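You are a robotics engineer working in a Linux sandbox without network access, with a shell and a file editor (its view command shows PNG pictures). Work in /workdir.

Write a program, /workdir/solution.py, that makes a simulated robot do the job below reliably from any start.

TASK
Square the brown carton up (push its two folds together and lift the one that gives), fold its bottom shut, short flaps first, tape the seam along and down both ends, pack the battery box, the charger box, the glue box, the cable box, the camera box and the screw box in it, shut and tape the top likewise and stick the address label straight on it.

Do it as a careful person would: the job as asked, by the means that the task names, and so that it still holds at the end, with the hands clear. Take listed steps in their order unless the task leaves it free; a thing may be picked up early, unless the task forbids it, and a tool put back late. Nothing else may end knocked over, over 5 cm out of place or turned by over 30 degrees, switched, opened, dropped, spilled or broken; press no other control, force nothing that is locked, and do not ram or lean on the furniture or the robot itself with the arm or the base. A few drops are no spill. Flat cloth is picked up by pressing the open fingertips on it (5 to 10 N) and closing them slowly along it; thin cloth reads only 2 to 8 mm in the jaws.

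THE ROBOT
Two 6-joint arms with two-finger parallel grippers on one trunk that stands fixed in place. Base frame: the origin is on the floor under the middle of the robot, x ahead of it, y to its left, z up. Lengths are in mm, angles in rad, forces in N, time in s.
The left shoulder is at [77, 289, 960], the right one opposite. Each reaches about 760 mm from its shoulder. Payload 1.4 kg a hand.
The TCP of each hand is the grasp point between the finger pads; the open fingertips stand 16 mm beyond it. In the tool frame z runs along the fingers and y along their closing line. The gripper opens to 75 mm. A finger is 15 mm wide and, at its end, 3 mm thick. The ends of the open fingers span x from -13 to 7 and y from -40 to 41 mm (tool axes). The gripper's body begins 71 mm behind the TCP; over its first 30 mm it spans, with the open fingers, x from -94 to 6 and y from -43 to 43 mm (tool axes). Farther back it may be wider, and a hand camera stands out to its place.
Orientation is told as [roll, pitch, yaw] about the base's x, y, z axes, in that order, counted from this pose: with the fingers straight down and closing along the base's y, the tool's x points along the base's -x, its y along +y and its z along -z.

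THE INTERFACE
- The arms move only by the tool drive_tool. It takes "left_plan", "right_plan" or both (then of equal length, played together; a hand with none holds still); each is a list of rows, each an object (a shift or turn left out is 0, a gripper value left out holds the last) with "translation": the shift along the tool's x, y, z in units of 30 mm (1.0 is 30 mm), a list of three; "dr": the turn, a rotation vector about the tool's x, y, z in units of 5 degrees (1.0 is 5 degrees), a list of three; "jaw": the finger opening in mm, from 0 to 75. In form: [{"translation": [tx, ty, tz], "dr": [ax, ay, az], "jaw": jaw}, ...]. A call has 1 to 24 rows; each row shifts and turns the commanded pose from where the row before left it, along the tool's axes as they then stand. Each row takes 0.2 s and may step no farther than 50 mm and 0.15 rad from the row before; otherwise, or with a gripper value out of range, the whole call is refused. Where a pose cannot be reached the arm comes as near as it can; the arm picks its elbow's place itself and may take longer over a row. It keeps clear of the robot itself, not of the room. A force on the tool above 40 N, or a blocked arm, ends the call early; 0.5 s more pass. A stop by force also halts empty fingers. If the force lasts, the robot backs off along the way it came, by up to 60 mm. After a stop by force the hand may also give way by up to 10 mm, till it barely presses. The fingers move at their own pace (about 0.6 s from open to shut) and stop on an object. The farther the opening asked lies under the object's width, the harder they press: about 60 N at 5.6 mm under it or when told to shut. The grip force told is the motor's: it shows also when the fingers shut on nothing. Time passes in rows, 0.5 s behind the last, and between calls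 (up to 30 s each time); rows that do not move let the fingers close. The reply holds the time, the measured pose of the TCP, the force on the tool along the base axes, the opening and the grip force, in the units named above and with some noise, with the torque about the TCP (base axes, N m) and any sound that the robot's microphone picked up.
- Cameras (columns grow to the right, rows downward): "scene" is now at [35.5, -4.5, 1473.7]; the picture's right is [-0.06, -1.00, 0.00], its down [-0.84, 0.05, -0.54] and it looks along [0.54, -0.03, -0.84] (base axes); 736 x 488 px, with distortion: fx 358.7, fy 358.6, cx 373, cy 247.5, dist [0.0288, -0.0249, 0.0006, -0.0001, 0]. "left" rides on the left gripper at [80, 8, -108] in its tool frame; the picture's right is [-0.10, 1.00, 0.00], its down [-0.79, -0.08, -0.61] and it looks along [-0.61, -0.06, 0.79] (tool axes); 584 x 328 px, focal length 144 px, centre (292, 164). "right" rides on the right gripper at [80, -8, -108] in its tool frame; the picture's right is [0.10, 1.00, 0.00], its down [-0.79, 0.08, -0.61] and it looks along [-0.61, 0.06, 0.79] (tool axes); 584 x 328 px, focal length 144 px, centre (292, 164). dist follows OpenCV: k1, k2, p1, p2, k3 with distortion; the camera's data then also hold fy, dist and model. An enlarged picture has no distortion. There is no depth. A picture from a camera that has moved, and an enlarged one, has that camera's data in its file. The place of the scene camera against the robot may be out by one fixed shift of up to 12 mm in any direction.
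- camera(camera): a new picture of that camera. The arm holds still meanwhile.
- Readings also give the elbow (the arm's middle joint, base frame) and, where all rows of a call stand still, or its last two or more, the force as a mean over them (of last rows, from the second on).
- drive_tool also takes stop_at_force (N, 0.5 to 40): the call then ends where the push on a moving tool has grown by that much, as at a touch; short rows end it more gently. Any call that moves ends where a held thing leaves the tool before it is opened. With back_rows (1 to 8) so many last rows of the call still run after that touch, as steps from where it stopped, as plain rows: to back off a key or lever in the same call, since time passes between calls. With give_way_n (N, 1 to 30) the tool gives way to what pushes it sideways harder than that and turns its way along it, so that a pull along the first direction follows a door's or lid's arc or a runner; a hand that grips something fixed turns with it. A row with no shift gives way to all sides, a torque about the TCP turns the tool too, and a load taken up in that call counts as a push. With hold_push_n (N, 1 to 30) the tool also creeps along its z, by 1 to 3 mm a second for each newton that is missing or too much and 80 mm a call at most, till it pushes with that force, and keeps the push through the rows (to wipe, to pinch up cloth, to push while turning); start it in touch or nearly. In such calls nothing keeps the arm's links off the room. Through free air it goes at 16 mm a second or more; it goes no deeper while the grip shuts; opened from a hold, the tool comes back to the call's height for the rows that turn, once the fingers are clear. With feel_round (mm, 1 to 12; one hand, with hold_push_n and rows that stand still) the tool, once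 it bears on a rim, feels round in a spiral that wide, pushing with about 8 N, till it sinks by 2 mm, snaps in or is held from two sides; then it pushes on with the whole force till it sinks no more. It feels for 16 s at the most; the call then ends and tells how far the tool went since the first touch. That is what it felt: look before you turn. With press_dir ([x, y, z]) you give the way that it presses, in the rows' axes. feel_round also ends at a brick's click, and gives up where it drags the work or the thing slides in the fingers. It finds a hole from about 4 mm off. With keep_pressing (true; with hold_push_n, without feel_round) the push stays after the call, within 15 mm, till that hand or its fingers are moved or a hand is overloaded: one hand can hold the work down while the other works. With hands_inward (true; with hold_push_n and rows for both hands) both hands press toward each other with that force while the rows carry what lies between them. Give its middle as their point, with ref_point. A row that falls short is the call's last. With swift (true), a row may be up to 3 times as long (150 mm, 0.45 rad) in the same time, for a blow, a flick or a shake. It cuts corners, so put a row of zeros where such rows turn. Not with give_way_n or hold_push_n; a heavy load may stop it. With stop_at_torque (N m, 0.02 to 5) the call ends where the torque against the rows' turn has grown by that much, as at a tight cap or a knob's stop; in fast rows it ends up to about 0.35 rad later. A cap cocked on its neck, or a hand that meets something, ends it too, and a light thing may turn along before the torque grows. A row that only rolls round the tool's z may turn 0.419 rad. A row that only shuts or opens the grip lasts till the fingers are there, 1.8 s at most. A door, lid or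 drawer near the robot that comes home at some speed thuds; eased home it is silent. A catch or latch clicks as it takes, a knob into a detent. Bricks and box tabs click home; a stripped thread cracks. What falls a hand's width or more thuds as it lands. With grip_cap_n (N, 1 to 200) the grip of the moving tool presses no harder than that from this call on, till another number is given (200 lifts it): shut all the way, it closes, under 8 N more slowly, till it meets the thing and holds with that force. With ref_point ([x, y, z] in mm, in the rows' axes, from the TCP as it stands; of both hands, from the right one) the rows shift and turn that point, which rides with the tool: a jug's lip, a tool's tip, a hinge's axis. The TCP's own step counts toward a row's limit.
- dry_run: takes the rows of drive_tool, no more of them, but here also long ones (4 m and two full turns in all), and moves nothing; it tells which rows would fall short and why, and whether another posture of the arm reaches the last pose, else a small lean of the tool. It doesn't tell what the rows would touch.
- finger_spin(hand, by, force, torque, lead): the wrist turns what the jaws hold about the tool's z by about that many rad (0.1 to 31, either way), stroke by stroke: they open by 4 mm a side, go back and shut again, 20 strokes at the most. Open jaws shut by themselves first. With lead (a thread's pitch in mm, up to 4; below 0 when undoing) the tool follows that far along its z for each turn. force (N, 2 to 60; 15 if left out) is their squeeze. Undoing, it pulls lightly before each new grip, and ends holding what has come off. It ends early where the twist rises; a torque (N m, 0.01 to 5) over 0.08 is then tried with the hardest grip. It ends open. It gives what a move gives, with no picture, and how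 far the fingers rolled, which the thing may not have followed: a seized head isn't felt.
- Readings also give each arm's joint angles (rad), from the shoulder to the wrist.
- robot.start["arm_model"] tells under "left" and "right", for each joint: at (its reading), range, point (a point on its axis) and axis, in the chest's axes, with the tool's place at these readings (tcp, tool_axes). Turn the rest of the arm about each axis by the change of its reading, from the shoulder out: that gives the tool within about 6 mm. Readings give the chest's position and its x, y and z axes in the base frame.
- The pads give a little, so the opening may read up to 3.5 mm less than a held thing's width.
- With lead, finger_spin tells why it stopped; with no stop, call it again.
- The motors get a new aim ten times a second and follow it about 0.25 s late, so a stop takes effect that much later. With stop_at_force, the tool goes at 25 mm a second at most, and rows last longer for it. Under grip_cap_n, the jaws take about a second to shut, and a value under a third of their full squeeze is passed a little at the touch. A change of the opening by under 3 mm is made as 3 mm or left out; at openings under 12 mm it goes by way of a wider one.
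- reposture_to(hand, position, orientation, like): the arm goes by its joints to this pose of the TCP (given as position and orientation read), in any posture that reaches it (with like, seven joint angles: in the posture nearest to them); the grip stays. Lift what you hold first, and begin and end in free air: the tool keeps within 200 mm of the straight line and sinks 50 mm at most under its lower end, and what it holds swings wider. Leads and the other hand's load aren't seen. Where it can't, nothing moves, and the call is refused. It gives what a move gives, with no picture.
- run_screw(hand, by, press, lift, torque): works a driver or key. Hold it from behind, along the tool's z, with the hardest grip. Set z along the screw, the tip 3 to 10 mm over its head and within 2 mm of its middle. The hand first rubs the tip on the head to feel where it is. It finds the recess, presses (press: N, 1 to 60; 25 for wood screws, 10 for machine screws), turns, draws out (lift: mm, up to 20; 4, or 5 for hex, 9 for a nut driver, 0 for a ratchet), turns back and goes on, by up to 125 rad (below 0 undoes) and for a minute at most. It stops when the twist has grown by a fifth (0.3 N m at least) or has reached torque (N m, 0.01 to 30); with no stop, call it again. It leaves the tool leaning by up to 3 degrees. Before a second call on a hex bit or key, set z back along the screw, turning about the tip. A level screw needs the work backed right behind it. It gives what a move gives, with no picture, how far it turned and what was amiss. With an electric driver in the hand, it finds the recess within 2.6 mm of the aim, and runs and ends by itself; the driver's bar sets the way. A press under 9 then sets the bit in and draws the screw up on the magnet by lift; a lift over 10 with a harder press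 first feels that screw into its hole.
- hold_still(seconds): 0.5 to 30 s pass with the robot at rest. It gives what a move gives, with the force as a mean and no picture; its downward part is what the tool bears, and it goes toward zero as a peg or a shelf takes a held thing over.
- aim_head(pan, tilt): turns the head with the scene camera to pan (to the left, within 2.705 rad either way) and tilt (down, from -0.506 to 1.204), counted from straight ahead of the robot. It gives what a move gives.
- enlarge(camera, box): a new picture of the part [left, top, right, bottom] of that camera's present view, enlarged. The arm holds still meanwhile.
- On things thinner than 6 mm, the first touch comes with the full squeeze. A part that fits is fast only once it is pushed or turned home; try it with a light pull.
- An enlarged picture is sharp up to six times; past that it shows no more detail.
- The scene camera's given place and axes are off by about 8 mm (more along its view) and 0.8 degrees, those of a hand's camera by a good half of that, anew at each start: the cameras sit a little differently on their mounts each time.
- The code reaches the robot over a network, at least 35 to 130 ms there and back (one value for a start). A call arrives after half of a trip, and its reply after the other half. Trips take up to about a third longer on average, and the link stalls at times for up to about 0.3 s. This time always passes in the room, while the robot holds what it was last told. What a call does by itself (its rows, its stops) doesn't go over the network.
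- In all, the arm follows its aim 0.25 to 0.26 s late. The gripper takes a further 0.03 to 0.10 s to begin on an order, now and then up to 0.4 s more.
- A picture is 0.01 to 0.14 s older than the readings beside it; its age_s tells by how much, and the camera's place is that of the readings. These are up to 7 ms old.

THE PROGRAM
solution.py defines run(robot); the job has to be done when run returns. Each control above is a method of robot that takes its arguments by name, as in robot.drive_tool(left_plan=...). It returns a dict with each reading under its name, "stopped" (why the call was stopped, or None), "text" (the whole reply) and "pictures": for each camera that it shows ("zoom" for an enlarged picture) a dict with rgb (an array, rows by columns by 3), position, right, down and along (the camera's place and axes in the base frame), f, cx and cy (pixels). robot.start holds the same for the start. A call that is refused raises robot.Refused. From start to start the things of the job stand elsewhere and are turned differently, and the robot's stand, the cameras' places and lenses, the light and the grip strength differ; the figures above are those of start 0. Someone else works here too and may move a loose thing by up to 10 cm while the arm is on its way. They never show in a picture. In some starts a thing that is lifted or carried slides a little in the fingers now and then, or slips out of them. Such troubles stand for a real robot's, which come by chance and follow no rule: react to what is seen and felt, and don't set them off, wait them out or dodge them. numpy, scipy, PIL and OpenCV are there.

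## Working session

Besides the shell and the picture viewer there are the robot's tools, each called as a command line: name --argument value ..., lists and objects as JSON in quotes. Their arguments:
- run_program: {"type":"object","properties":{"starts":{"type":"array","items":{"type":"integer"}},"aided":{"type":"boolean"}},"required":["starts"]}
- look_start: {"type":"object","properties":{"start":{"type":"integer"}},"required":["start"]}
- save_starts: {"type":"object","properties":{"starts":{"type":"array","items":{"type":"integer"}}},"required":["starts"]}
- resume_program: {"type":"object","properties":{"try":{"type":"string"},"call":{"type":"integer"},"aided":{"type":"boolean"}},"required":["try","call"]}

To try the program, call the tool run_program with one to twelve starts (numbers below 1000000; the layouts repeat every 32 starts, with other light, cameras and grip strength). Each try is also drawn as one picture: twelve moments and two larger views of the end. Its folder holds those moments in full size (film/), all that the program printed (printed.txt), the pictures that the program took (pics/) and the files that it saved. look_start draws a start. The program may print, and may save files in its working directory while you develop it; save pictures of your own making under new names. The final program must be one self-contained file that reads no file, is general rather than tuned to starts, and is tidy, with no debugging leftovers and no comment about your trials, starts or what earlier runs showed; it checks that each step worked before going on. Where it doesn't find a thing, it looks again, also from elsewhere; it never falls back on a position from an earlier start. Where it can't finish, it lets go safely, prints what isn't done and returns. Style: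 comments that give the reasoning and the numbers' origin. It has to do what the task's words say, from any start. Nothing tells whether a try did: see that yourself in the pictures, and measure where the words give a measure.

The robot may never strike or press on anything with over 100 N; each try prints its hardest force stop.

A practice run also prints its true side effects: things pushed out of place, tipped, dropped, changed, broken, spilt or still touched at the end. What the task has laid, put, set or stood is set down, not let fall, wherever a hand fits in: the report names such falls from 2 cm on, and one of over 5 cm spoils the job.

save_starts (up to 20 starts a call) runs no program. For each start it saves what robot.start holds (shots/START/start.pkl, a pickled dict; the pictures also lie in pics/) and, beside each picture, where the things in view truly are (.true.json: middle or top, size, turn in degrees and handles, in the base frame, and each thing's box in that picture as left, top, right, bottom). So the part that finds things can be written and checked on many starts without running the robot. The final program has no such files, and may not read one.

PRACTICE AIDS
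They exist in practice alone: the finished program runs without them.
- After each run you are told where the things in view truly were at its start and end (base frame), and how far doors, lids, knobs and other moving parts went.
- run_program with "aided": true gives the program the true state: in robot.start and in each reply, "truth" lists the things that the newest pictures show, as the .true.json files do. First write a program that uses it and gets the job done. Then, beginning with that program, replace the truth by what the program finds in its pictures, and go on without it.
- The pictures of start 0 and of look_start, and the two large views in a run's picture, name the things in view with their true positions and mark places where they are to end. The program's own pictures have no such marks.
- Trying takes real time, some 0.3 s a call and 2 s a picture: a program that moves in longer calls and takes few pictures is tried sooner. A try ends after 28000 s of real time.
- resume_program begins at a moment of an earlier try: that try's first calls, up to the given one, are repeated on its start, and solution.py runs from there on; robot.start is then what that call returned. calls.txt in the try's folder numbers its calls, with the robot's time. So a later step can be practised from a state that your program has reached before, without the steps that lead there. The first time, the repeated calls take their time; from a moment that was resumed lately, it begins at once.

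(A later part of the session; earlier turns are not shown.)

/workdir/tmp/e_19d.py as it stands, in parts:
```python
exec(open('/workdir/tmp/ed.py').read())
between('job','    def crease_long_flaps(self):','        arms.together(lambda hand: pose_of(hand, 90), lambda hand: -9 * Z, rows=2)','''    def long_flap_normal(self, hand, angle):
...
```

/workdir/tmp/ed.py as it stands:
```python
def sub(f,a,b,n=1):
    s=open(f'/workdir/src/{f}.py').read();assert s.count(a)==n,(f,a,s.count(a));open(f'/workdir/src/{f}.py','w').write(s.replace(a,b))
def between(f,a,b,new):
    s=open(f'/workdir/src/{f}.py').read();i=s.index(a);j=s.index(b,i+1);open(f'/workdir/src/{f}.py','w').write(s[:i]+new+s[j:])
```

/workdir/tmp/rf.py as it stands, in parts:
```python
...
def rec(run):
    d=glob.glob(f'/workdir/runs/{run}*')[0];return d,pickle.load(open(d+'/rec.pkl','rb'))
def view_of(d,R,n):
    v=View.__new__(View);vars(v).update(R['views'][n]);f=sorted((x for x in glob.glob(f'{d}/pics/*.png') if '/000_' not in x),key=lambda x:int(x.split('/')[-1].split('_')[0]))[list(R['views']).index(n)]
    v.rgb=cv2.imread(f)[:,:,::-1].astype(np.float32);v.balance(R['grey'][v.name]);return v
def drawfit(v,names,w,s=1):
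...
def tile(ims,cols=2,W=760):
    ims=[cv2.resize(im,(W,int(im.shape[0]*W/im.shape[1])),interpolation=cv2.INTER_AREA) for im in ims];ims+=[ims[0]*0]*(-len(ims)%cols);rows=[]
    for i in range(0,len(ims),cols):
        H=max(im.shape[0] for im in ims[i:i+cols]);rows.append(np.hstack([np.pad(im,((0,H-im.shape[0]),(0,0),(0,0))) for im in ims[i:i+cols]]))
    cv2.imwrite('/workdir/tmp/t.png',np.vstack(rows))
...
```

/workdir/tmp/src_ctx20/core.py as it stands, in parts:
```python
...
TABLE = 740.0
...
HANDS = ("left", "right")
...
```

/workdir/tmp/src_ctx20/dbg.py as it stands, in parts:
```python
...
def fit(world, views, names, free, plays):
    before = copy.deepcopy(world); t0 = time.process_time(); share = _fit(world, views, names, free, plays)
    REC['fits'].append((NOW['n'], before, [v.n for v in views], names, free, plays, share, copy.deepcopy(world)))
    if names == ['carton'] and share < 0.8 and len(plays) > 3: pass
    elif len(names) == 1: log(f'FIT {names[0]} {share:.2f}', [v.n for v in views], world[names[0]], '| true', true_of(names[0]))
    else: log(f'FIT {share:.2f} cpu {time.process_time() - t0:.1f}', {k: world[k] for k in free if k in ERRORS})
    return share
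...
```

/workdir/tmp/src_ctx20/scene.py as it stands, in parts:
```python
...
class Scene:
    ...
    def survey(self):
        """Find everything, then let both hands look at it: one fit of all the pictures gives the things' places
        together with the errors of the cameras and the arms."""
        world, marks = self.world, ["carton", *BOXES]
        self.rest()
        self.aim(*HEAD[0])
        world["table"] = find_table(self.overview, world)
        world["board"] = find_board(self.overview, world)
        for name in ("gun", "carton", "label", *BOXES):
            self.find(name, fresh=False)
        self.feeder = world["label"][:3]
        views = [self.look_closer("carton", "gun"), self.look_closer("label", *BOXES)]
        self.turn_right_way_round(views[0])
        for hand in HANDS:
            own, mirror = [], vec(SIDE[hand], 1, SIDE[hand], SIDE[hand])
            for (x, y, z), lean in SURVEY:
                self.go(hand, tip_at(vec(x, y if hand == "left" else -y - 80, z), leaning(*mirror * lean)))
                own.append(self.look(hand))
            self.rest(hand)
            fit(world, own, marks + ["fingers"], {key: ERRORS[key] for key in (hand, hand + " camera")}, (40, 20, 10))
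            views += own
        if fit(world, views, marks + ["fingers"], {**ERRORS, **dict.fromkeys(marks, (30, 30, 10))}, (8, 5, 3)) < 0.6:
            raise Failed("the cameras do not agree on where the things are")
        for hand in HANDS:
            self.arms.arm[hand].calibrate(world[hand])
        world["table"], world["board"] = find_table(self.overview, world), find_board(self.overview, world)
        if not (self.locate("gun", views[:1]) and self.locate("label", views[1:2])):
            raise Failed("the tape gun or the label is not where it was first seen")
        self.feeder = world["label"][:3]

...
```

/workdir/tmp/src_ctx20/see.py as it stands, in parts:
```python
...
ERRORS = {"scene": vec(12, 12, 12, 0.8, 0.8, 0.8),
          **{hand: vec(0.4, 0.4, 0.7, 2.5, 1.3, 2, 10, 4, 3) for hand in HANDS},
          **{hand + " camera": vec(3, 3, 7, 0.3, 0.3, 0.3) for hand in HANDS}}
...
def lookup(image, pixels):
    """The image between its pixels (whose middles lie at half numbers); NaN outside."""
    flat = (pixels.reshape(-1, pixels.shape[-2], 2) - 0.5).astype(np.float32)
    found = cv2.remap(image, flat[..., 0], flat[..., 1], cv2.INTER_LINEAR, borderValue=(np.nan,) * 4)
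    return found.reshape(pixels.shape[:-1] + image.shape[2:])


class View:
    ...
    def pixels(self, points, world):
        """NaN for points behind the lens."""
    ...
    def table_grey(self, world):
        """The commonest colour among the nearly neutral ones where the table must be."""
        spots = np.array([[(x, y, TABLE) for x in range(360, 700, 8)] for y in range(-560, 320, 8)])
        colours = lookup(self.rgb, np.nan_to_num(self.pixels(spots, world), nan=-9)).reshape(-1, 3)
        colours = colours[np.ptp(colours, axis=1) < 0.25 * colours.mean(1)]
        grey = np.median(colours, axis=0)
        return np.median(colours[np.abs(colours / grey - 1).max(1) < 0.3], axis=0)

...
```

```bash
cd /workdir && cat src/see.py; cat src/dbg.py | head -110
```

```text
# ---------------------------------------------------------------- seeing

# Share of red and of blue in each material, after dividing by the table's grey; that takes out the
# camera's colour cast and the light. The white things are told by their brightness instead.
TINTS = {"card": (0.29, -0.29), "battery": (-0.19, -0.08), "glue": (0.03, 0.23), "cable": (-0.33, 0.39),
         "camera": (0.68, -0.37), "screw": (0.43, -0.58), "red": (0.72, -0.39), "tape": (0.5, -0.46)}

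# How large the unknown errors may be (mm, degrees). The scene camera: shift and turn. An arm: the zeros
# of its joints and a shift. A hand's camera: shift and turn on its mount.
ERRORS = {"scene": vec(12, 12, 12, 0.8, 0.8, 0.8),
          **{hand: vec(0.4, 0.4, 0.7, 2.5, 1.3, 2, 10, 4, 3) for hand in HANDS},
          **{hand + " camera": vec(3, 3, 7, 0.3, 0.3, 0.3) for hand in HANDS}}


def moved(pose, error):
    """A pose shifted and turned along its own axes."""
    return pose[0] + pose[1] @ error[:3], pose[1] @ from_rotvec(np.radians(error[3:]))


def gun_in_hand(slip):
    """The gun's pose in the tool frame, after it has slipped so much from the taping grip."""
    return compose(moved((np.zeros(3), np.eye(3)), slip), inverse(TAPE_GRIP))


def lookup(image, pixels):
    """The image between its pixels (whose middles lie at half numbers); NaN outside."""
    flat = (pixels.reshape(-1, pixels.shape[-2], 2) - 0.5).astype(np.float32)
    found = cv2.remap(image, flat[..., 0], flat[..., 1], cv2.INTER_LINEAR, borderValue=(np.nan,) * 4)
    return found.reshape(pixels.shape[:-1] + image.shape[2:])


class View:
    """One picture, and where things fall in it. world holds the states of things and the errors."""

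    def __init__(self, picture, camera, reading):
        self.name, self.rgb = camera, picture["rgb"].astype(np.float32)
        self.pose = np.array(picture["position"]), np.column_stack([picture[k] for k in ("right", "down", "along")])
        self.focal, self.centre = vec(picture["f"], picture.get("fy", picture["f"])), vec(picture["cx"], picture["cy"])
        self.dist = picture.get("dist", np.zeros(5))
        self.q = {hand: read_joints(reading, hand) for hand in HANDS}
        if camera in HANDS:
            p, R = read_pose(reading, camera)
            self.mount = R.T @ (self.pose[0] - p), R.T @ self.pose[1]

    def camera(self, world):
        if self.name not in HANDS:
            return moved(self.pose, world["scene"])
        return moved(compose(self.tool(self.name, world), self.mount), world[self.name + " camera"])

    def tool(self, hand, world):
        p, R = pose_for(hand, self.q[hand] + np.radians(world[hand][:6]))
        return p + world[hand][6:], R

    def shape(self, name, world):
        if name == "fingers":
            return finger_shape(self.tool(self.name, world))
        if name == "slip":
            return gun_shape(compose(self.tool("right", world), gun_in_hand(world["slip"])))
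        return shape_of(name, *world[name])

    def pixels(self, points, world):
        """NaN for points behind the lens."""
        p, axes = self.camera(world)
        seen = (points - p) @ axes
        flat = seen[..., :2] / np.where(seen[..., 2:] > 15, seen[..., 2:], np.nan)
        k1, k2, p1, p2, k3 = self.dist
        r2 = np.minimum((flat ** 2).sum(-1, keepdims=True), 2.0)
        skew = 2 * (flat @ vec(p2, p1))[..., None] * flat + r2 * vec(p2, p1)
        return (flat * (1 + r2 * (k1 + r2 * (k2 + r2 * k3))) + skew) * self.focal + self.centre

    def table_grey(self, world):
        """The commonest colour among the nearly neutral ones where the table must be."""
        spots = np.array([[(x, y, TABLE) for x in range(360, 700, 8)] for y in range(-560, 320, 8)])
        colours = lookup(self.rgb, np.nan_to_num(self.pixels(spots, world), nan=-9)).reshape(-1, 3)
        colours = colours[np.ptp(colours, axis=1) < 0.25 * colours.mean(1)]
        grey = np.median(colours, axis=0)
        return np.median(colours[np.abs(colours / grey - 1).max(1) < 0.3], axis=0)

    def balance(self, grey):
        relative = cv2.GaussianBlur(self.rgb, (0, 0), 0.6) / grey.astype(np.float32)
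        self.light = relative.mean(2)
        self.tint = (relative[..., ::2] - self.light[..., None]) / (self.light[..., None] + 0.02)
        self.matches = {}

    def hide(self, balls, world):
        """Leave out what these balls cover."""
        p, axes = self.camera(world)
        radii = (balls[:, 3] + 8) * self.focal[0] / ((balls[:, :3] - p) @ axes[:, 2])
        cover = np.zeros(self.light.shape, np.uint8)
        for middle, radius in zip(self.pixels(balls[:, :3], world), radii):
            if np.all(np.abs(middle) < 5000):
                cv2.circle(cover, tuple(map(int, middle)), int(radius), 1, -1)
        self.light[cover > 0] = self.tint[cover > 0] = np.nan

    def match(self, material):
        """1 where the picture has that material's colour, 0 on the table; NaN on the black gripper."""
        if material not in self.matches:
            if material == "red":
                # Red and blue together are short of green: that tells the gun's hub from its orange roll.
                like = np.clip((self.tint.sum(2) - 0.07) / 0.2, 0, 1) * (self.tint[..., 0] > 0.2)
                like[(self.light < 0.27) & (self.tint[..., 0] < 0.3)] = np.nan
            elif material in TINTS:
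                tint = np.float32(TINTS[material])
                like = np.clip(1 - np.linalg.norm(self.tint - tint, axis=2) / np.linalg.norm(tint), 0, 0.8) / 0.8
                like[self.light < 0.27] = np.nan
            elif material == "black":
                like = np.clip((0.85 - self.light) / 0.5, 0, 1)
            else:
                # White is about 1.6 times as bright as what lies round it, in a shadow too.
                like = np.log(np.clip(self.light, 0.5, 2)) / math.log(1.6)
            self.matches[material] = like.astype(np.float32)
        return self.matches[material]

    def likeliest(self, material):
        """Its match, but only where no material of a truly different colour fits better."""
        if material == "white":
            return np.clip((self.light - 1.1) / 0.45, 0, 1) * (np.linalg.norm(self.tint, axis=2) < 0.2)
        off = {other: np.linalg.norm(self.tint - np.float32(tint), axis=2) for other, tint in TINTS.items()}
        return np.nan_to_num(self.match(material)) * (off[material] < np.min(list(off.values()), axis=0) + 0.04)

    def outline(self, shape, world):
        """Points on the silhouette of a shape made of convex parts: their weights on the shape's corners,
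        their pixels, the outward normals and the part that each belongs to."""
        corners = self.pixels(np.vstack([points for _, points in shape]), world)
        cover, rows, first = np.zeros(self.rgb.shape[:2], np.uint8), [], 0
        materials = [material for material, _ in shape]
        for part, (material, points) in enumerate(shape):
            # A few corners may lie beside or behind the lens.
            own = first + np.flatnonzero(np.all(np.abs(corners[first:first + len(points)]) < 5000, axis=1))
            if len(own) > 0.88 * len(points):
                hull = own[cv2.convexHull(corners[own].astype(np.float32), returnPoints=False)[:, 0]]
                cv2.fillConvexPoly(cover, np.round((corners[hull] - 0.5) * 16).astype(np.int32), 1 + materials.index(material), shift=4)
                for a, b in zip(hull, np.roll(hull, -1)):
                    step = corners[b] - corners[a]
                    count = min(int(np.linalg.norm(step) / 3), 24)
                    rows += [(a, b, (k + 0.5) / count, *unit(vec(step[1], -step[0])), part) for k in range(count)]
            first += len(points)
        rows = np.array(rows).reshape(-1, 6)
        mix = np.eye(first)[rows[:, 0].astype(int)] * (1 - rows[:, 2:3]) + np.eye(first)[rows[:, 1].astype(int)] * rows[:, 2:3]
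        at, normal = self.pixels(mix @ np.vstack([points for _, points in shape]), world), rows[:, 3:5]
        part = rows[:, 5].astype(int)
        outside = lookup(cover.astype(np.float32), (at + 2.5 * normal)[None])[0] if len(rows) else np.zeros(0)
        free = np.abs(outside - [1 + materials.index(materials[k]) for k in part]) > 0.9
        return mix[free], at[free], normal[free], part[free]

    def contrast(self, shape, part, at, normal):
        """How much more like its part's material the picture is just inside each point than just outside."""
        found = np.full(at.shape[:-1], np.nan, np.float32)
        for material in {material for material, _ in shape}:
            own = np.array([shape[k][0] == material for k in part], bool)
            if own.any():
                image, here, across = self.match(material), at[:, own], normal[own]
                found[:, own] = sum(lookup(image, here - d * across) - lookup(image, here + d * across) for d in (0.7, 1.8)) / 2
        return found

    def edges(self, shape, world, play):
        """Where the silhouette truly is: shifted as a whole by up to play mm, then point by point across.
        Gives the corner weights, normals and pixels of the points found, and how many could be expected."""
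        mix, at, normal, part = self.outline(shape, world)
        if len(at) < 8:
            return mix[:0], normal[:0], at[:0], len(at)
        p, axes = self.camera(world)
        reach_px = min(play * self.focal[0] / max((shape[0][1].mean(0) - p) @ axes[:, 2], 60), 90)
        if reach_px > 4:
            steps = np.linspace(-reach_px, reach_px, 2 * int(reach_px / 2) + 1)
            shifts, few = np.array(list(itertools.product(steps, steps))), slice(None, None, 1 + len(at) // 120)
            score = np.nan_to_num(self.contrast(shape, part[few], at[few] + shifts[:, None], normal[few])).mean(1)
            at = at + shifts[np.argmax(score * (1 - 0.15 * np.linalg.norm(shifts, axis=1) / reach_px))]
        across = np.arange(-1, 1.01, 1 / 12) * np.clip(reach_px / 2, 3, 12)
        strength = self.contrast(shape, part, at + across[:, None, None] * normal, normal)
        lit, strength = np.isfinite(strength[len(across) // 2]), np.nan_to_num(strength)
        best = strength.argmax(0)
        peak = np.maximum(strength - 0.6 * strength.max(0), 0) * (np.abs(across[:, None] - across[best]) < 2.5)
        good = (strength.max(0) > 0.3) & (best > 0) & (best < len(across) - 1)
        offset = (across @ peak)[good] / peak.sum(0)[good]
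        return mix[good], normal[good], at[good] + offset[:, None] * normal[good], max(np.sum(lit | good), len(at) / 3)


def fit(world, views, names, free, plays):
    """Adjust the free entries of world, each within about the given spreads, till the named shapes' silhouettes
    lie on the pictures' edges; once for each of the narrowing plays. Gives the share of the outline in view that
    was found."""
    spread = np.concatenate([np.pad(free[key], (0, len(world[key]) - len(free[key]))) for key in free])
    expected = np.concatenate([world[key] * (key not in ERRORS) for key in free])
    state = np.concatenate([world[key] for key in free])
    cuts, loose = np.cumsum([len(world[key]) for key in free])[:-1], np.flatnonzero(spread)

    def shapes(view, world):
        return [view.shape(name, world) for name in names if name != "fingers" or view.name in HANDS]

    def misses(state):
        trial = {**world, **dict(zip(free, np.split(state, cuts)))}
        corners = [np.vstack([points for _, points in sum(shapes(view, trial), [])]) for view in views]
        return np.concatenate([((view.pixels(mix @ own, trial) - at) * normal).sum(1)
                               for view, own, (mix, normal, at) in zip(views, corners, targets)])

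    for play in plays:
        found = [[view.edges(shape, world, play) for shape in shapes(view, world)] for view in views]
        targets = [(block_diag(*[f[0] for f in row]), *(np.vstack([f[k] for f in row]) for k in (1, 2))) for row in found]
        if sum(len(at) for _, _, at in targets) < 8:
            return 0.0
        for _ in range(3):
            miss = np.nan_to_num(misses(state), nan=99.0)
            slopes = np.nan_to_num([(misses(state + np.eye(len(state))[k] * 0.01) - miss) * 100 * spread[k] for k in loose]).T
            # Neighbouring points err together, so each counts as if it were 3 px unsure; outliers fade out.
            weight = 1 / (1 + (miss / max(0.7, 2 * np.median(np.abs(miss)))) ** 2) / 3 ** 2
            slopes = np.where(miss[:, None] == 99.0, 0, slopes)
            pull = slopes.T @ (weight * miss) + (state - expected)[loose] / spread[loose]
            state[loose] -= spread[loose] * np.linalg.solve(slopes.T @ (weight[:, None] * slopes) + np.eye(len(loose)), pull)
        world.update(zip(free, np.split(state.copy(), cuts)))
    return float(np.sum(np.abs(miss) < 2) / sum(f[3] for row in found for f in row))


# ======== development logging (never part of the final file)
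import copy, pickle, time, traceback
np.set_printoptions(precision=1, suppress=True, linewidth=250)
LOGF = open('log.txt', 'w'); REC = {'views': {}, 'fits': [], 'states': []}; TRUTH = {}; NOW = {'n': 0, 't': 0, 'depth': 0}
def log(*a):
    print(f"[{NOW['n']:3d} {NOW['t']:4.0f}]" + ' ' * NOW['depth'], *a, file=LOGF, flush=True)
class Spy:
    def __init__(s, robot): s._r = robot; s.start = robot.start; s.Refused = robot.Refused
    def __getattr__(s, name):
        f = getattr(s._r, name)
        def g(**k):
            r = f(**k); NOW['n'] += 1; NOW['t'] = r.get('t', NOW['t'])
            for t in r.get('truth', []): TRUTH[t['name'].replace('brown carton ', '')] = dict(t, n=NOW['n'])
            return r
        return g
def true_of(name):
    if name == 'carton':
        s = ''
        if 'inside' in TRUTH: s += f"inside {TRUTH['inside'].get('top')} {TRUTH['inside'].get('yaw')} "
        for k, t in TRUTH.items():
            if 'now' in t and t['n'] == NOW['n'] and k != 'back wall': s += ''.join(w[0] for w in k.replace(' flap', '').split()) + f"={t['now']:.0f} "
        return s
    t = TRUTH.get({'gun': 'red tape gun', 'slip': 'red tape gun', 'label': 'address label'}.get(name, name + ' box'))
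    return t and f"{t.get('centre')} {t.get('yaw')} tilt {t.get('tilt')} @{t['n']}"
_look = Scene.look
def look(self, camera, box=None):
    v = _look(self, camera, box); v.n = NOW['n']
    REC['views'][v.n] = {k: x for k, x in vars(v).items() if k not in ('rgb', 'light', 'tint', 'matches')}; REC['grey'] = self.grey
    return v
Scene.look = look
_fit = fit
def fit(world, views, names, free, plays):
    before = copy.deepcopy(world); t0 = time.process_time(); share = _fit(world, views, names, free, plays)
    REC['fits'].append((NOW['n'], before, [v.n for v in views], names, free, plays, share, copy.deepcopy(world)))
    if names == ['carton'] and share < 0.8 and len(plays) > 3: pass
    elif len(names) == 1: log(f'FIT {names[0]} {share:.2f}', [v.n for v in views], world[names[0]], '| true', true_of(names[0]))
    else: log(f'FIT {share:.2f} cpu {time.process_time() - t0:.1f}', {k: world[k] for k in free if k in ERRORS})
    return share
WATCH = []
def true_roller(arms):
    g = TRUTH['red tape gun']; p, R = arms.pose('right'); c = np.array(g['centre']); d = unit(c - g['handles'][0]); z = -R[:, 2]; z = unit(z - d * (z @ d))
    gx = from_rotvec(-z * math.atan2(18, 93.5)) @ d
    return c + 141.5 * gx - 50.5 * np.cross(z, gx), gx
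def watch_carton(arms): return '| ' + true_of('carton')
def watch_roller(arms):
    t = TRUTH['inside']; K = turn(Z, wrap(t['yaw'], 180) + 90); p, gx = true_roller(arms); g = K.T @ gx
    return f"| roller {np.round(K.T @ (p - t['top'])).astype(int)} g{math.degrees(math.atan2(g[1], -g[2])):.0f} skew{math.degrees(g[0]):.0f} in {t['top']} {t['yaw']}"
def force_of(arms, h):
    a = arms.arm[h]; q = read_joints(arms.reply, h); c = joints_for(h, *a.sent)
    if c is None: return np.zeros(3)
    w = 1 / (stiction(q) * STIFFNESS); tau = (c - q - a.bend(q, 0 * Z)) * STIFFNESS
    return np.linalg.lstsq(a.lever(q, a.point) * w[:, None], tau * w, rcond=None)[0]
def lead_of(arms, h, sent):
    q = joints_for(h, *sent); d = apart(sent, read_pose(arms.reply, h))[0]
    j = 0 if q is None else np.abs(q - read_joints(arms.reply, h)).max()
    return f' LEAD{d:.0f}/{j:.2f}' if (d > 78 or j > 0.19) and np.any(arms.arm[h].push) else ''
_send = Arms.send
def send(self, commands, jaw, options):
    try: _send(self, commands, jaw, options)
    finally:
        r = self.reply
        log(f'm{len(commands) - 1}', *(f"{h[0]}:{np.round(self.spot(h)).astype(int)} lag{np.round(self.lag(h)).astype(int)} P{np.round(self.arm[h].push).astype(int)} w{self.width(h):.0f}{lead_of(self, h, commands[-1][h])}" for h in commands[0]),
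            r['stopped'] or '', *(v for k, v in r.items() if 'sound' in k or 'heard' in k or 'reach' in k), *(w(self) for w in WATCH))
Arms.send = send
def traced(name, f):
    def g(self, *a, **k):
        log('>', name, *(x for x in a if isinstance(x, (str, int)) or (isinstance(x, np.ndarray) and x.size < 5))); NOW['depth'] += 1
        try: return f(self, *a, **k)
        except Exception as e:
            log('EXC', name, repr(e)); raise
        finally: NOW['depth'] -= 1
    return g
for _n in ('look_round make_room take put park keep_room slide_flat hold_ledge square_once carry draw_near fold_short_flaps crease_long_flaps see_gun_in_hand shut_long_flaps lay_tape tape pack '
           'take_label stick_label return_gun back_off').split():
    if hasattr(Job, _n): setattr(Job, _n, traced(_n, getattr(Job, _n)))
STOP_AFTER = None
_attempt = Job.attempt
def attempt(self, name, step):
    log('=====', name)
    REC['states'].append((NOW['n'], name, pickle.dumps((self.world, {h: vars(a) for h, a in self.arms.arm.items()}, self.scene.on_table, self.scene.feeder, self.scene.grey,
                                                        self.held, self.packed, self.gun_home, self.plan and {k: v for k, v in vars(self.plan).items() if k != 'scene'}))))
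    try: ok = _attempt(self, name, step)
    except Exception:
        log(traceback.format_exc()); print(traceback.format_exc()[-700:]); ok = False
    if name == 'look round' and ok:
        REC['world'] = copy.deepcopy(self.world); p = self.plan
        log('PLAN', p.tipping, p.taping, p.packing, p.squaring, 'table', self.world['table'].ravel(), 'board', self.world['board'])
        for k in ('carton', 'gun', 'label', *BOXES): log(k, self.world[k][:3], true_of(k))
    pickle.dump(REC, open('rec.pkl', 'wb'))
    return ok and name != STOP_AFTER
Job.attempt = attempt
OLDS = None
_steps = Job.steps
def steps(self):
    s = _steps(self)
    if not OLDS: return s
    OLD = min(OLDS, key=lambda o: abs(o[0] - self.robot.start['t']))
    import base64
    world, arm, self.scene.on_table, self.scene.feeder, self.scene.grey, self.held, self.packed, self.gun_home, plan = pickle.loads(base64.b64decode(OLD[2]))
    self.world.update(world); self.plan = Plan.__new__(Plan); vars(self.plan).update(plan, scene=self.scene)
    for h in HANDS:
        vars(self.arms.arm[h]).update(arm[h]); log(h, 'off', apart(self.arms.pose(h), self.arms.goal(h)))
    self.scene.aim(*HEAD[0])
    return s[[name for name, _ in s].index(OLD[1]):]
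Job.steps = steps
_run = run
def run(robot):
    _run(Spy(robot))
```

```bash
cd /workdir && python3 -W ignore tmp/rf.py 119_start1032:25 | cut -c1-300; for f in runs/119_start*/log.txt runs/112_start*/log.txt; do grep 'cpu' $f | awk '{for(i=1;i<=NF;i++) if($i=="FIT") printf "%s ", $(i+1)}'; echo $f; done
```

```text
119_start1032:25 ['carton', 'battery', 'charger', 'glue', 'cable', 'camera', 'screw', 'fingers'] 0.37 was 0.37 [array([ 1.7,  1.9, -0.1, -4.9,  1.5, -4.4,  3.7, -0.2, 23.6]), array([ -2. , -14.6,   9.2,  -1.2,   1. ,   0.4])]
0.77 0.81 0.82 runs/119_start1028/log.txt
0.76 0.73 0.84 runs/119_start1029/log.txt
0.70 0.75 0.79 runs/119_start1030/log.txt
0.76 0.79 0.84 runs/119_start1031/log.txt
0.37 0.76 0.63 runs/119_start1032/log.txt
0.77 0.77 0.81 0.82 0.80 0.83 runs/119_start1042/log.txt
0.78 0.79 0.83 runs/119_start1044/log.txt
0.78 0.79 0.82 runs/119_start1047/log.txt
0.74 0.80 0.82 runs/112_start1024/log.txt
0.74 0.83 0.83 runs/112_start1025/log.txt
0.80 0.82 0.83 runs/112_start1026/log.txt
0.71 0.75 0.83 runs/112_start1027/log.txt
0.72 0.69 0.83 runs/112_start1034/log.txt
0.79 0.79 0.83 runs/112_start1035/log.txt
0.79 0.78 0.83 runs/112_start1037/log.txt
0.73 0.73 0.80 runs/112_start1038/log.txt
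```

View /workdir/tmp/t.png

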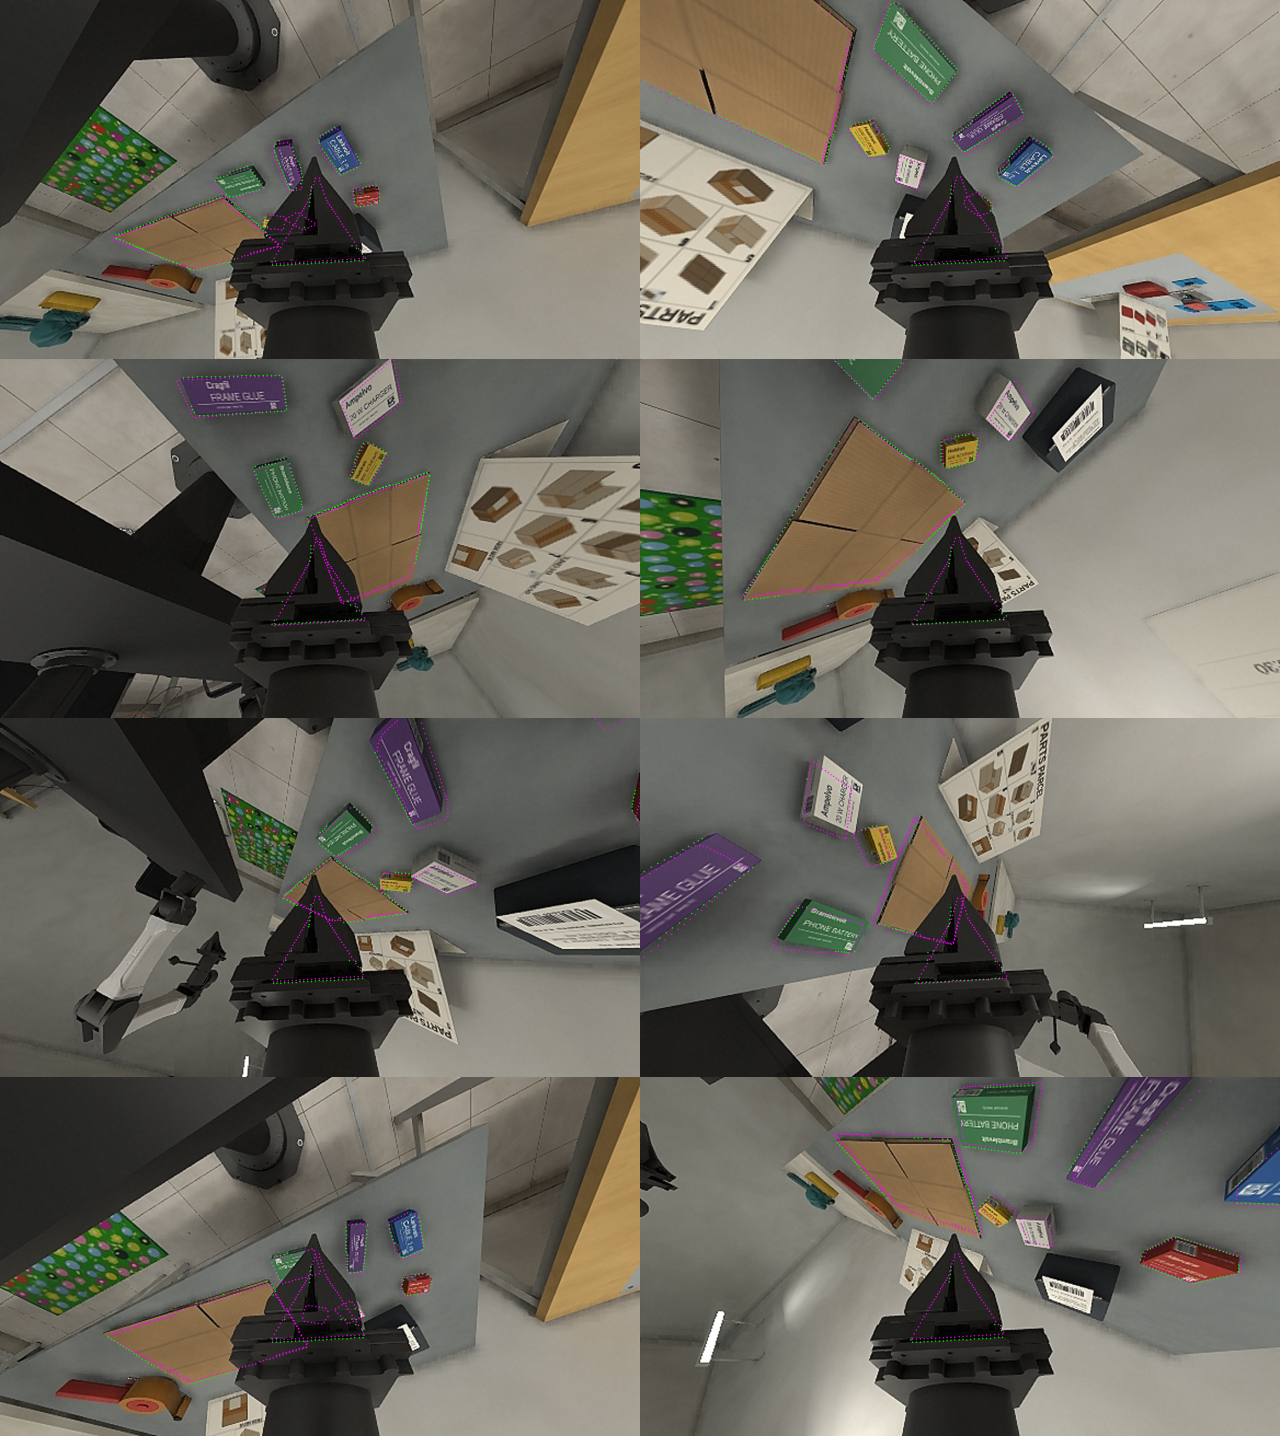

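```bash
cd /workdir && grep -n -A8 'def finger_shape' src/things.py; cat > tmp/sv.py <<'E'
exec(open('/workdir/tmp/rf.py').read().split("if __name__")[0])
import copy
np.set_printoptions(precision=1,suppress=True,linewidth=200)
from multiprocessing import Pool
def one(run):
    d,R=rec(run); F=[f for f in R['fits'] if len(f[3])>3][:3]
    out=run
    w=copy.deepcopy(F[0][1]); marks=[n for n in F[0][3] if n!='fingers']
    for f,hand in zip(F[:2],HANDS):
        V=[view_of(d,R,k) for k in f[2]]
        a=fit(w,V,marks,{hand:ERRORS[hand]},(40,20))
        b=fit(w,V,marks+['fingers'],{k:ERRORS[k] for k in (hand,hand+' camera')},(10,))
        out+=f' {a:.2f} {b:.2f}({f[6]:.2f})'
    f=F[2]; V=[view_of(d,R,k) for k in f[2]]
    s=fit(w,V,f[3],f[4],f[5]); old=f[7]
    out+=f' all {s:.2f}({f[6]:.2f}) d '+' '.join(f'{np.abs(w[k]-old[k]).max():.1f}' for k in ERRORS)+f" cam {w['left camera'][:3]} {w['right camera'][:3]}"
    return out
if __name__=='__main__':
    runs=[x.split('/')[-2] for p in sys.argv[1:] for x in sorted(glob.glob(f'/workdir/runs/{p}*/rec.pkl'))]
    for o in Pool(2).imap(one,runs): print(o,flush=True)
E
time python3 -W ignore tmp/sv.py 119 112
```

```text
73:def finger_shape(pose):
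74-    """The shut fingers as their own camera sees them: half widths along the tool's z, on the side toward it."""
75-    rungs = np.array([[(7, y, z), (7, -y, z)] for y, z in ((1.2, 10.1), (6.2, -16.5), (22.9, -56.7))])
76-    return [("black", p) for p in placed([np.vstack(rungs[:2]), np.vstack(rungs[1:])], pose)]
77-
78-
79-@functools.lru_cache(64)
80-def carton_shape(state):
81-    """The state is x, y, yaw, the angle of the walls (0 flat, 90 square) and the flaps' angles (0 open,
119_start1028 0.76 0.77(0.77) 0.73 0.79(0.81) all 0.82(0.82) d 0.0 0.1 0.0 0.0 0.0 cam [-1.2  0.2  0.8] [ 0.1  3.5 -5. ]
119_start1029 0.63 0.73(0.76) 0.69 0.73(0.73) all 0.84(0.84) d 0.0 0.0 0.0 0.0 0.0 cam [ 0.6 -1.6 -7.5] [1.4 3.3 1.3]
119_start1030 0.64 0.68(0.70) 0.64 0.74(0.75) all 0.79(0.79) d 0.1 0.1 0.1 0.0 0.0 cam [-3.5 -2.4  7.5] [-4.9  4.4  5.6]
119_start1031 0.64 0.71(0.76) 0.77 0.78(0.79) all 0.84(0.84) d 0.0 0.0 0.0 0.0 0.0 cam [-1.7 -4.7 -0.1] [-0.   1.5 -6.1]
119_start1032 0.55 0.57(0.37) 0.73 0.74(0.76) all 0.74(0.63) d 5.6 8.0 7.0 15.7 0.4 cam [4.2 4.3 2. ] [-1.4 -0.   7.7]
119_start1042 0.63 0.77(0.77) 0.55 0.70(0.77) all 0.81(0.81) d 0.2 0.3 0.1 0.0 0.0 cam [-2.  -2.2 -7.6] [-2.1  1.2  9.8]
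119_start1044 0.67 0.77(0.78) 0.69 0.79(0.79) all 0.83(0.83) d 0.1 0.1 0.2 0.0 0.0 cam [3.5 5.3 0.9] [2.6 1.3 1.9]
119_start1047 0.49 0.73(0.78) 0.78 0.79(0.79) all 0.82(0.82) d 0.1 0.0 0.0 0.0 0.0 cam [-6.6  1.3 -7.5] [-0.7  2.3 -0.3]
112_start1024 0.63 0.74(0.74) 0.64 0.72(0.80) all 0.82(0.82) d 0.1 0.0 0.0 0.0 0.0 cam [ 0.8  2.6 -3.7] [ 1.1 -2.9 -8.4]
112_start1025 0.44 0.57(0.74) 0.79 0.81(0.83) all 0.83(0.83) d 0.1 0.1 0.0 0.0 0.0 cam [-1.4 10.5  3.6] [-0.6  2.9 -7.2]
112_start1026 0.78 0.80(0.80) 0.72 0.78(0.82) all 0.83(0.83) d 0.4 0.1 0.0 0.0 0.0 cam [-0.3  2.5 -4.4] [ 3.2 -5.  -1.7]
112_start1027 0.65 0.70(0.71) 0.77 0.74(0.75) all 0.83(0.83) d 0.3 0.2 0.1 0.1 0.0 cam [-4.3  1.  -3.8] [ 1.5 -1.4  0.6]
112_start1034 0.69 0.72(0.72) 0.48 0.68(0.69) all 0.83(0.83) d 0.2 0.0 0.1 0.0 0.0 cam [ 0.4  3.4 -4.3] [-0.7  4.2  2.5]
112_start1035 0.74 0.79(0.79) 0.73 0.77(0.79) all 0.83(0.83) d 0.2 0.1 0.1 0.0 0.0 cam [-1.7 -3.8  4.4] [-5.   0.9 -3.9]
112_start1037 0.51 0.74(0.79) 0.75 0.77(0.78) all 0.83(0.83) d 0.0 0.0 0.0 0.0 0.0 cam [-2.5  7.6  1.9] [-0.8  1.9  1.5]
112_start1038 0.67 0.72(0.73) 0.63 0.72(0.73) all 0.80(0.80) d 0.2 0.1 0.1 0.1 0.0 cam [-2.2  2.5  0.2] [3.4 2.6 1.9]
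real	0m58.464s
user	1m53.626s
sys	0m0.544s
```

```bash
cd /workdir && cat > tmp/sv2.py <<'E'
exec(open('/workdir/tmp/rf.py').read().split("if __name__")[0])
import copy
np.set_printoptions(precision=1,suppress=True,linewidth=200)
d,R=rec('119_start1032'); F=[f for f in R['fits'] if len(f[3])>3][:3]
w=copy.deepcopy(F[0][1]); marks=[n for n in F[0][3] if n!='fingers']
for f,hand in zip(F[:2],HANDS):
    V=[view_of(d,R,k) for k in f[2]]
    free={k:ERRORS[k] for k in (hand,hand+' camera')}
    a=fit(w,V,marks,free,(40,20)); print(a,[w[k] for k in free])
    b=fit(w,V,marks+['fingers'],free,(10,));print(b,[w[k] for k in free])
f=F[2]; V=[view_of(d,R,k) for k in f[2]]
for i in range(2):
    s=fit(w,V,f[3],f[4],f[5]);print(s,{k:w[k] for k in ERRORS})
V=[view_of(d,R,k) for k in F[0][2]]
tile([drawfit(v,f[3],w,2) for v in (V[1],V[3],V[5],V[7])],2,760)
E
python3 -W ignore tmp/sv2.py
```

```text
0.7213276372001315 [array([  1.3,   0.1,   0.4,  -2.6,   1.2,  -4.5,  15.8, -11.3,   4.6]), array([3.8, 4.6, 0.2, 0.3, 0.3, 0.3])]
0.6245136186770428 [array([  1.3,   0.1,   0.5,  -2.7,   1.3,  -4.4,  15.6, -10.6,   5.8]), array([3.7, 3.5, 0.8, 0.2, 0.3, 0.3])]
0.808075441625714 [array([-1. , -0.4,  1. , -2.7,  1.4, -0. , 10.2, -6.4, -0.4]), array([-3.7, -1.6,  6.7,  0. ,  0.2,  0.3])]
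0.7697880622837371 [array([-1.1, -0.4,  1.1, -2.7,  1.3, -0.2, 10.6, -6.4, -0.4]), array([-1.5, -0.2,  6.3,  0.2, -0.2,  0.3])]
0.7437408586423471 {'scene': array([-4.4,  5. ,  3.2, -0.3, -0.6, -0.7]), 'left': array([ 0.3,  0. ,  0.3, -2.2,  1.1, -4.5,  3.2, -5. ,  2.3]), 'right': array([-0.1, -0.2,  1.3, -2.9,  1.2, -0.1,  6.9,  2.9,  1.1]), 'left camera': array([4.3, 4.6, 2. , 0.3, 0.2, 0.2]), 'right camera': array([-1.4, -0. ,  7.7,  0.2, -0.2,  0.1])}
0.7447101324617237 {'scene': array([-4.7,  7.1,  1.7, -0.3, -0.6, -0.7]), 'left': array([ 0.3,  0. ,  0.3, -2.2,  1.1, -4.5,  0.4, -4.3,  2.3]), 'right': array([-0. , -0.2,  1.3, -2.9,  1.2, -0.1,  4.6,  3.5,  1.1]), 'left camera': array([4.3, 4.6, 2. , 0.3, 0.2, 0.2]), 'right camera': array([-1.4, -0. ,  7.8,  0.2, -0.2,  0.1])}
```

View /workdir/tmp/t.png

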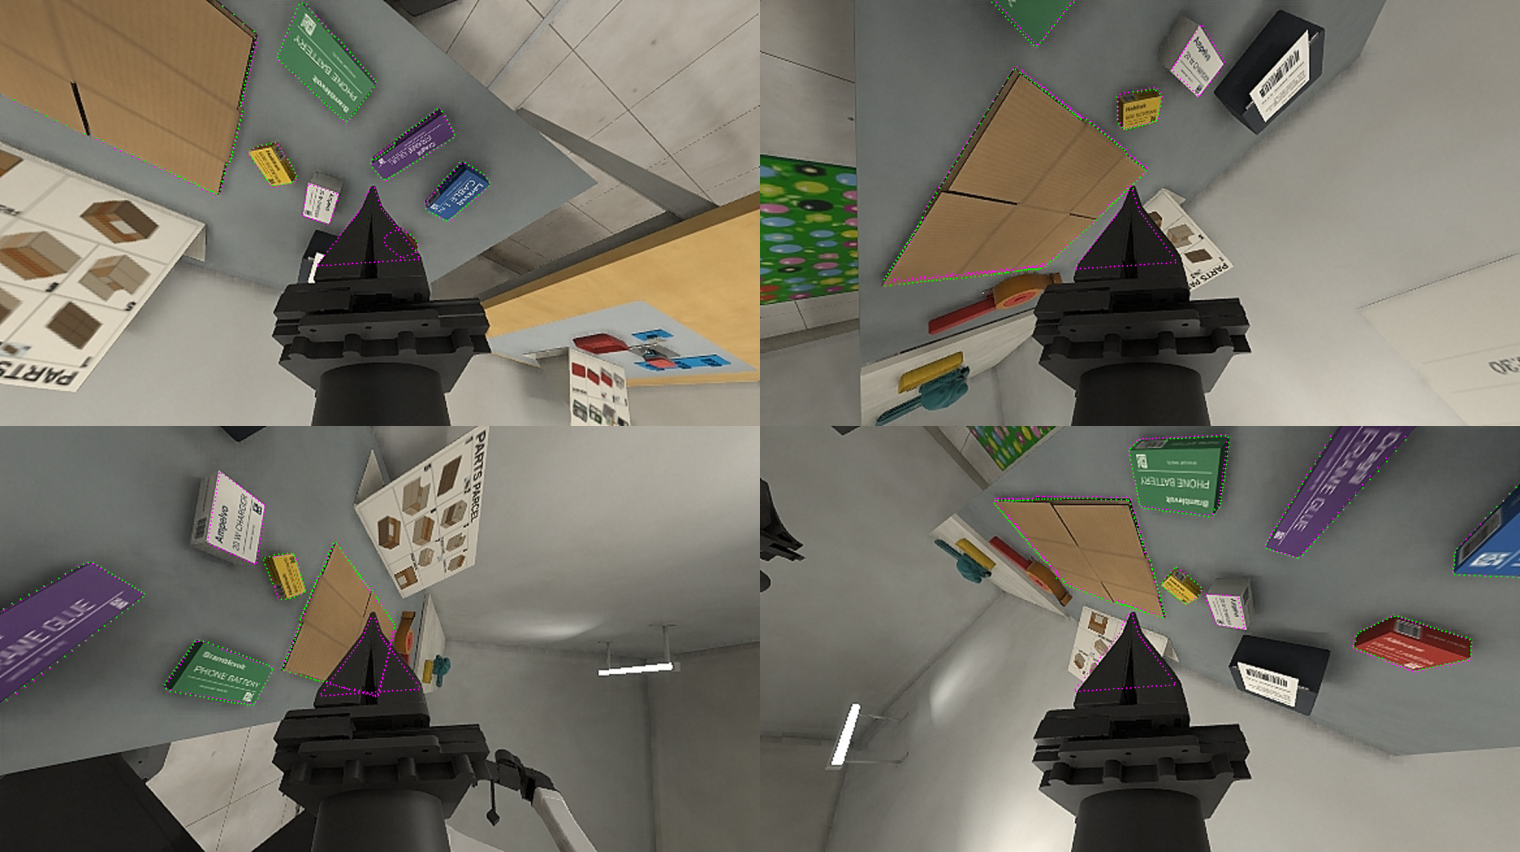

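```bash
cd /workdir && cat > tmp/sv3.py <<'E'
exec(open('/workdir/tmp/rf.py').read().split("if __name__")[0])
np.set_printoptions(precision=0,suppress=True,linewidth=200)
for run in [x.split('/')[-2] for p in sys.argv[1:] for x in sorted(glob.glob(f'/workdir/runs/{p}*/rec.pkl'))]:
    d,R=rec(run); F=[f for f in R['fits'] if len(f[3])>3][:3]; w=F[0][1]; s=run
    for f,hand in zip(F[:2],HANDS):
        V=[view_of(d,R,k) for k in f[2]]
        s+=f' {hand} '+str(np.array([v.table_grey(w).mean() for v in V]))
    print(s)
E
python3 -W ignore tmp/sv3.py 119 112
```

```text
119_start1028 left [109. 100. 106.  97. 101. 102.  76. 101.] right [113. 104. 116. 116. 111. 111.  62. 125.]
119_start1029 left [127. 130. 128. 127. 119. 145. 126. 127.] right [139. 142. 119. 136. 142. 130. 138. 131.]
119_start1030 left [101. 104. 106.  96.  87. 104.  43.  97.] right [ 80.  92. 107. 100. 105.  87.  31.  93.]
119_start1031 left [118. 116. 105. 120. 123. 122. 103. 111.] right [ 93.  95. 104.  99. 111. 100.  94. 117.]
119_start1032 left [ 32. 113.  91. 105.  88. 108.  39. 117.] right [114. 103. 114. 118. 128. 120.  68. 113.]
119_start1042 left [144. 127. 143. 138. 136. 129. 138. 142.] right [159. 143. 136. 134. 139. 145. 142. 147.]
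119_start1044 left [112. 103. 108. 108. 106. 107. 111. 103.] right [125. 108. 119. 127. 123. 128. 125. 118.]
119_start1047 left [104.  94. 103.  93.  88. 109. 111.  98.] right [112. 103. 114. 112. 113. 113.  35. 107.]
112_start1024 left [108. 115. 118. 129. 120. 121.  52. 121.] right [123. 128. 132. 148. 139. 127. 125. 136.]
112_start1025 left [123. 143. 140. 157. 128.  45.  38. 150.] right [134. 132. 127. 133. 134. 143. 125. 138.]
112_start1026 left [150. 140. 132. 136. 137. 133. 109. 121.] right [130. 127. 135. 131. 138. 128. 124. 124.]
112_start1027 left [114. 105. 127. 121. 119. 106. 109. 128.] right [121. 124. 116. 117. 118. 127. 125. 125.]
112_start1034 left [111.  97. 114. 110. 106. 115.  97. 105.] right [102.  98. 116. 109. 100. 107. 104. 102.]
112_start1035 left [125. 118. 114. 118. 129. 137.  51. 118.] right [143. 137. 139. 142. 153. 158. 135. 142.]
112_start1037 left [157. 149. 144. 147.  83. 142.  57. 145.] right [147. 145. 137. 143. 148. 157.  48. 141.]
112_start1038 left [137. 124. 135. 125. 125. 142. 137. 131.] right [126. 121. 116. 108. 132. 117. 123. 122.]
```

```bash
cd /workdir && cat > tmp/e1.py <<'E'
exec(open('/workdir/tmp/ed.py').read())
sub('see','''        """The commonest colour among the nearly neutral ones where the table must be."""
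        spots = np.array([[(x, y, TABLE) for x in range(360, 700, 8)] for y in range(-560, 320, 8)])
        colours = lookup(self.rgb, np.nan_to_num(self.pixels(spots, world), nan=-9)).reshape(-1, 3)
''','''        """The commonest colour among the nearly neutral ones where the table must be. The lower half of a hand's
        picture is left out: it shows the black gripper."""
        spots = np.array([[(x, y, TABLE) for x in range(360, 700, 8)] for y in range(-560, 320, 8)])
        rgb = self.rgb[:int(self.centre[1])] if self.name in HANDS else self.rgb
        colours = lookup(rgb, np.nan_to_num(self.pixels(spots, world), nan=-9)).reshape(-1, 3)
''')
sub('scene','''            fit(world, own, marks + ["fingers"], {key: ERRORS[key] for key in (hand, hand + " camera")}, (40, 20, 10))
''','''            # The fingers are never far off in their own camera; a wide search would take the gripper's body for them.
            for names, plays in ((marks, (40, 20)), (marks + ["fingers"], (10,))):
                fit(world, own, names, {key: ERRORS[key] for key in (hand, hand + " camera")}, plays)
''')
sub('scene','(8, 5, 3)) < 0.6:','(8, 5, 3)) < 0.7:')
E
python3 tmp/e1.py; python3 -W ignore tmp/sv3.py 119 112 | cut -c1-110
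cat > tmp/sv.py <<'E'
exec(open('/workdir/tmp/rf.py').read().split("if __name__")[0])
import copy
np.set_printoptions(precision=1,suppress=True,linewidth=200)
from multiprocessing import Pool
def one(run):
    d,R=rec(run); F=[f for f in R['fits'] if len(f[3])>3][:3]
    out=run
    w=copy.deepcopy(F[0][1]); marks=[n for n in F[0][3] if n!='fingers']
    for f,hand in zip(F[:2],HANDS):
        R['grey'][hand]=view_of(d,R,f[2][0]).table_grey(w)
        V=[view_of(d,R,k) for k in f[2]]
        free={k:ERRORS[k] for k in (hand,hand+' camera')}
        a=fit(w,V,marks,free,(40,20))
        b=fit(w,V,marks+['fingers'],free,(10,))
        out+=f' {a:.2f} {b:.2f}({f[6]:.2f})'
    f=F[2]; V=[view_of(d,R,k) for k in f[2]]
    s=fit(w,V,f[3],f[4],f[5]); old=f[7]
    out+=f' all {s:.2f}({f[6]:.2f}) d '+' '.join(f'{np.abs(w[k]-old[k]).max():.1f}' for k in ERRORS)
    return out
if __name__=='__main__':
    runs=[x.split('/')[-2] for p in sys.argv[1:] for x in sorted(glob.glob(f'/workdir/runs/{p}*/rec.pkl'))]
    for o in Pool(2).imap(one,runs): print(o,flush=True)
E
python3 -W ignore tmp/sv.py 119 112
```

```text
119_start1028 left [109. 101. 107.  96. 102. 108. 103. 101.] right [103. 104. 101. 113. 109. 111. 111. 125.]
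119_start1029 left [126. 132. 121. 124. 117. 147. 123. 133.] right [117. 141. 111. 129. 143. 130. 133. 133.]
119_start1030 left [104. 110. 103.  94.  87. 105. 104.  99.] right [ 85. 111. 112. 101.  62. 107.  80.  97.]
119_start1031 left [116. 120. 103. 123. 118. 123. 100. 110.] right [ 84.  98. 105.  99. 107. 100.  88. 118.]
119_start1032 left [ 93. 114.  90. 102.  89. 109.  90. 116.] right [103. 107. 115. 118. 123. 123.  99. 114.]
119_start1042 left [143. 131. 138. 134. 134. 130. 139. 146.] right [155. 142. 130. 129. 137. 145. 149. 147.]
119_start1044 left [113. 105. 105. 104. 112. 107. 110. 105.] right [124. 108. 111. 120. 121. 127. 124. 118.]
119_start1047 left [105.  95. 103.  92.  89. 108. 108.  98.] right [106. 104. 111. 108. 116. 113.  96. 107.]
112_start1024 left [114. 118. 114. 128. 124. 136. 126. 122.] right [107. 131. 127. 149. 134. 129. 109. 134.]
112_start1025 left [146. 145. 139. 160. 147. 138. 129. 149.] right [132. 134. 131. 133. 128. 145. 126. 138.]
112_start1026 left [146. 141. 129. 135. 134. 135. 140. 121.] right [124. 133. 138. 132. 136. 131. 119. 124.]
112_start1027 left [111. 107. 123. 117. 114. 107. 109. 131.] right [113. 124. 113. 115. 116. 127. 114. 127.]
112_start1034 left [108.  98. 111. 104. 103. 115.  96. 108.] right [ 84.  98. 104. 104.  99. 106.  36. 103.]
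112_start1035 left [132. 119. 113. 118. 126. 139. 141. 120.] right [128. 142. 139. 140. 149. 159. 126. 142.]
112_start1037 left [148. 152. 141. 145. 152. 141. 148. 151.] right [141. 144. 137. 144. 147. 156. 105. 140.]
112_start1038 left [134. 127. 125. 117. 125. 146. 135. 135.] right [125. 118. 114. 105. 130. 119. 123. 124.]
119_start1028 0.79 0.77(0.77) 0.85 0.80(0.81) all 0.82(0.82) d 0.2 0.1 0.1 0.0 0.2
119_start1029 0.79 0.76(0.76) 0.77 0.73(0.73) all 0.84(0.84) d 0.1 0.1 0.1 0.0 0.2
119_start1030 0.73 0.71(0.70) 0.78 0.75(0.75) all 0.79(0.79) d 0.7 0.2 0.2 0.1 0.1
119_start1031 0.78 0.77(0.76) 0.83 0.78(0.79) all 0.83(0.84) d 0.1 0.1 0.4 0.0 0.2
119_start1032 0.78 0.77(0.37) 0.78 0.75(0.76) all 0.81(0.63) d 6.1 8.3 7.2 17.7 0.3
119_start1042 0.81 0.78(0.77) 0.81 0.77(0.77) all 0.81(0.81) d 0.0 0.0 0.1 0.0 0.0
119_start1044 0.82 0.78(0.78) 0.83 0.79(0.79) all 0.83(0.83) d 0.1 0.1 0.3 0.0 0.0
119_start1047 0.81 0.78(0.78) 0.83 0.79(0.79) all 0.82(0.82) d 0.1 0.0 0.0 0.0 0.1
112_start1024 0.75 0.74(0.74) 0.84 0.80(0.80) all 0.82(0.82) d 0.3 0.1 0.3 0.0 0.3
112_start1025 0.78 0.76(0.74) 0.90 0.83(0.83) all 0.84(0.83) d 0.6 0.4 0.3 0.2 0.0
112_start1026 0.83 0.80(0.80) 0.86 0.82(0.82) all 0.83(0.83) d 0.6 0.1 0.1 0.0 0.1
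112_start1027 0.74 0.72(0.71) 0.76 0.75(0.75) all 0.83(0.83) d 0.7 0.1 0.1 0.1 0.2
112_start1034 0.73 0.72(0.72) 0.67 0.64(0.69) all 0.83(0.83) d 0.8 0.2 0.6 0.0 0.6
112_start1035 0.83 0.79(0.79) 0.82 0.79(0.79) all 0.83(0.83) d 0.2 0.2 0.2 0.1 0.2
112_start1037 0.82 0.79(0.79) 0.83 0.78(0.78) all 0.83(0.83) d 0.3 0.1 0.1 0.1 0.1
112_start1038 0.76 0.73(0.73) 0.76 0.73(0.73) all 0.80(0.80) d 0.2 0.1 0.1 0.1 0.0
```

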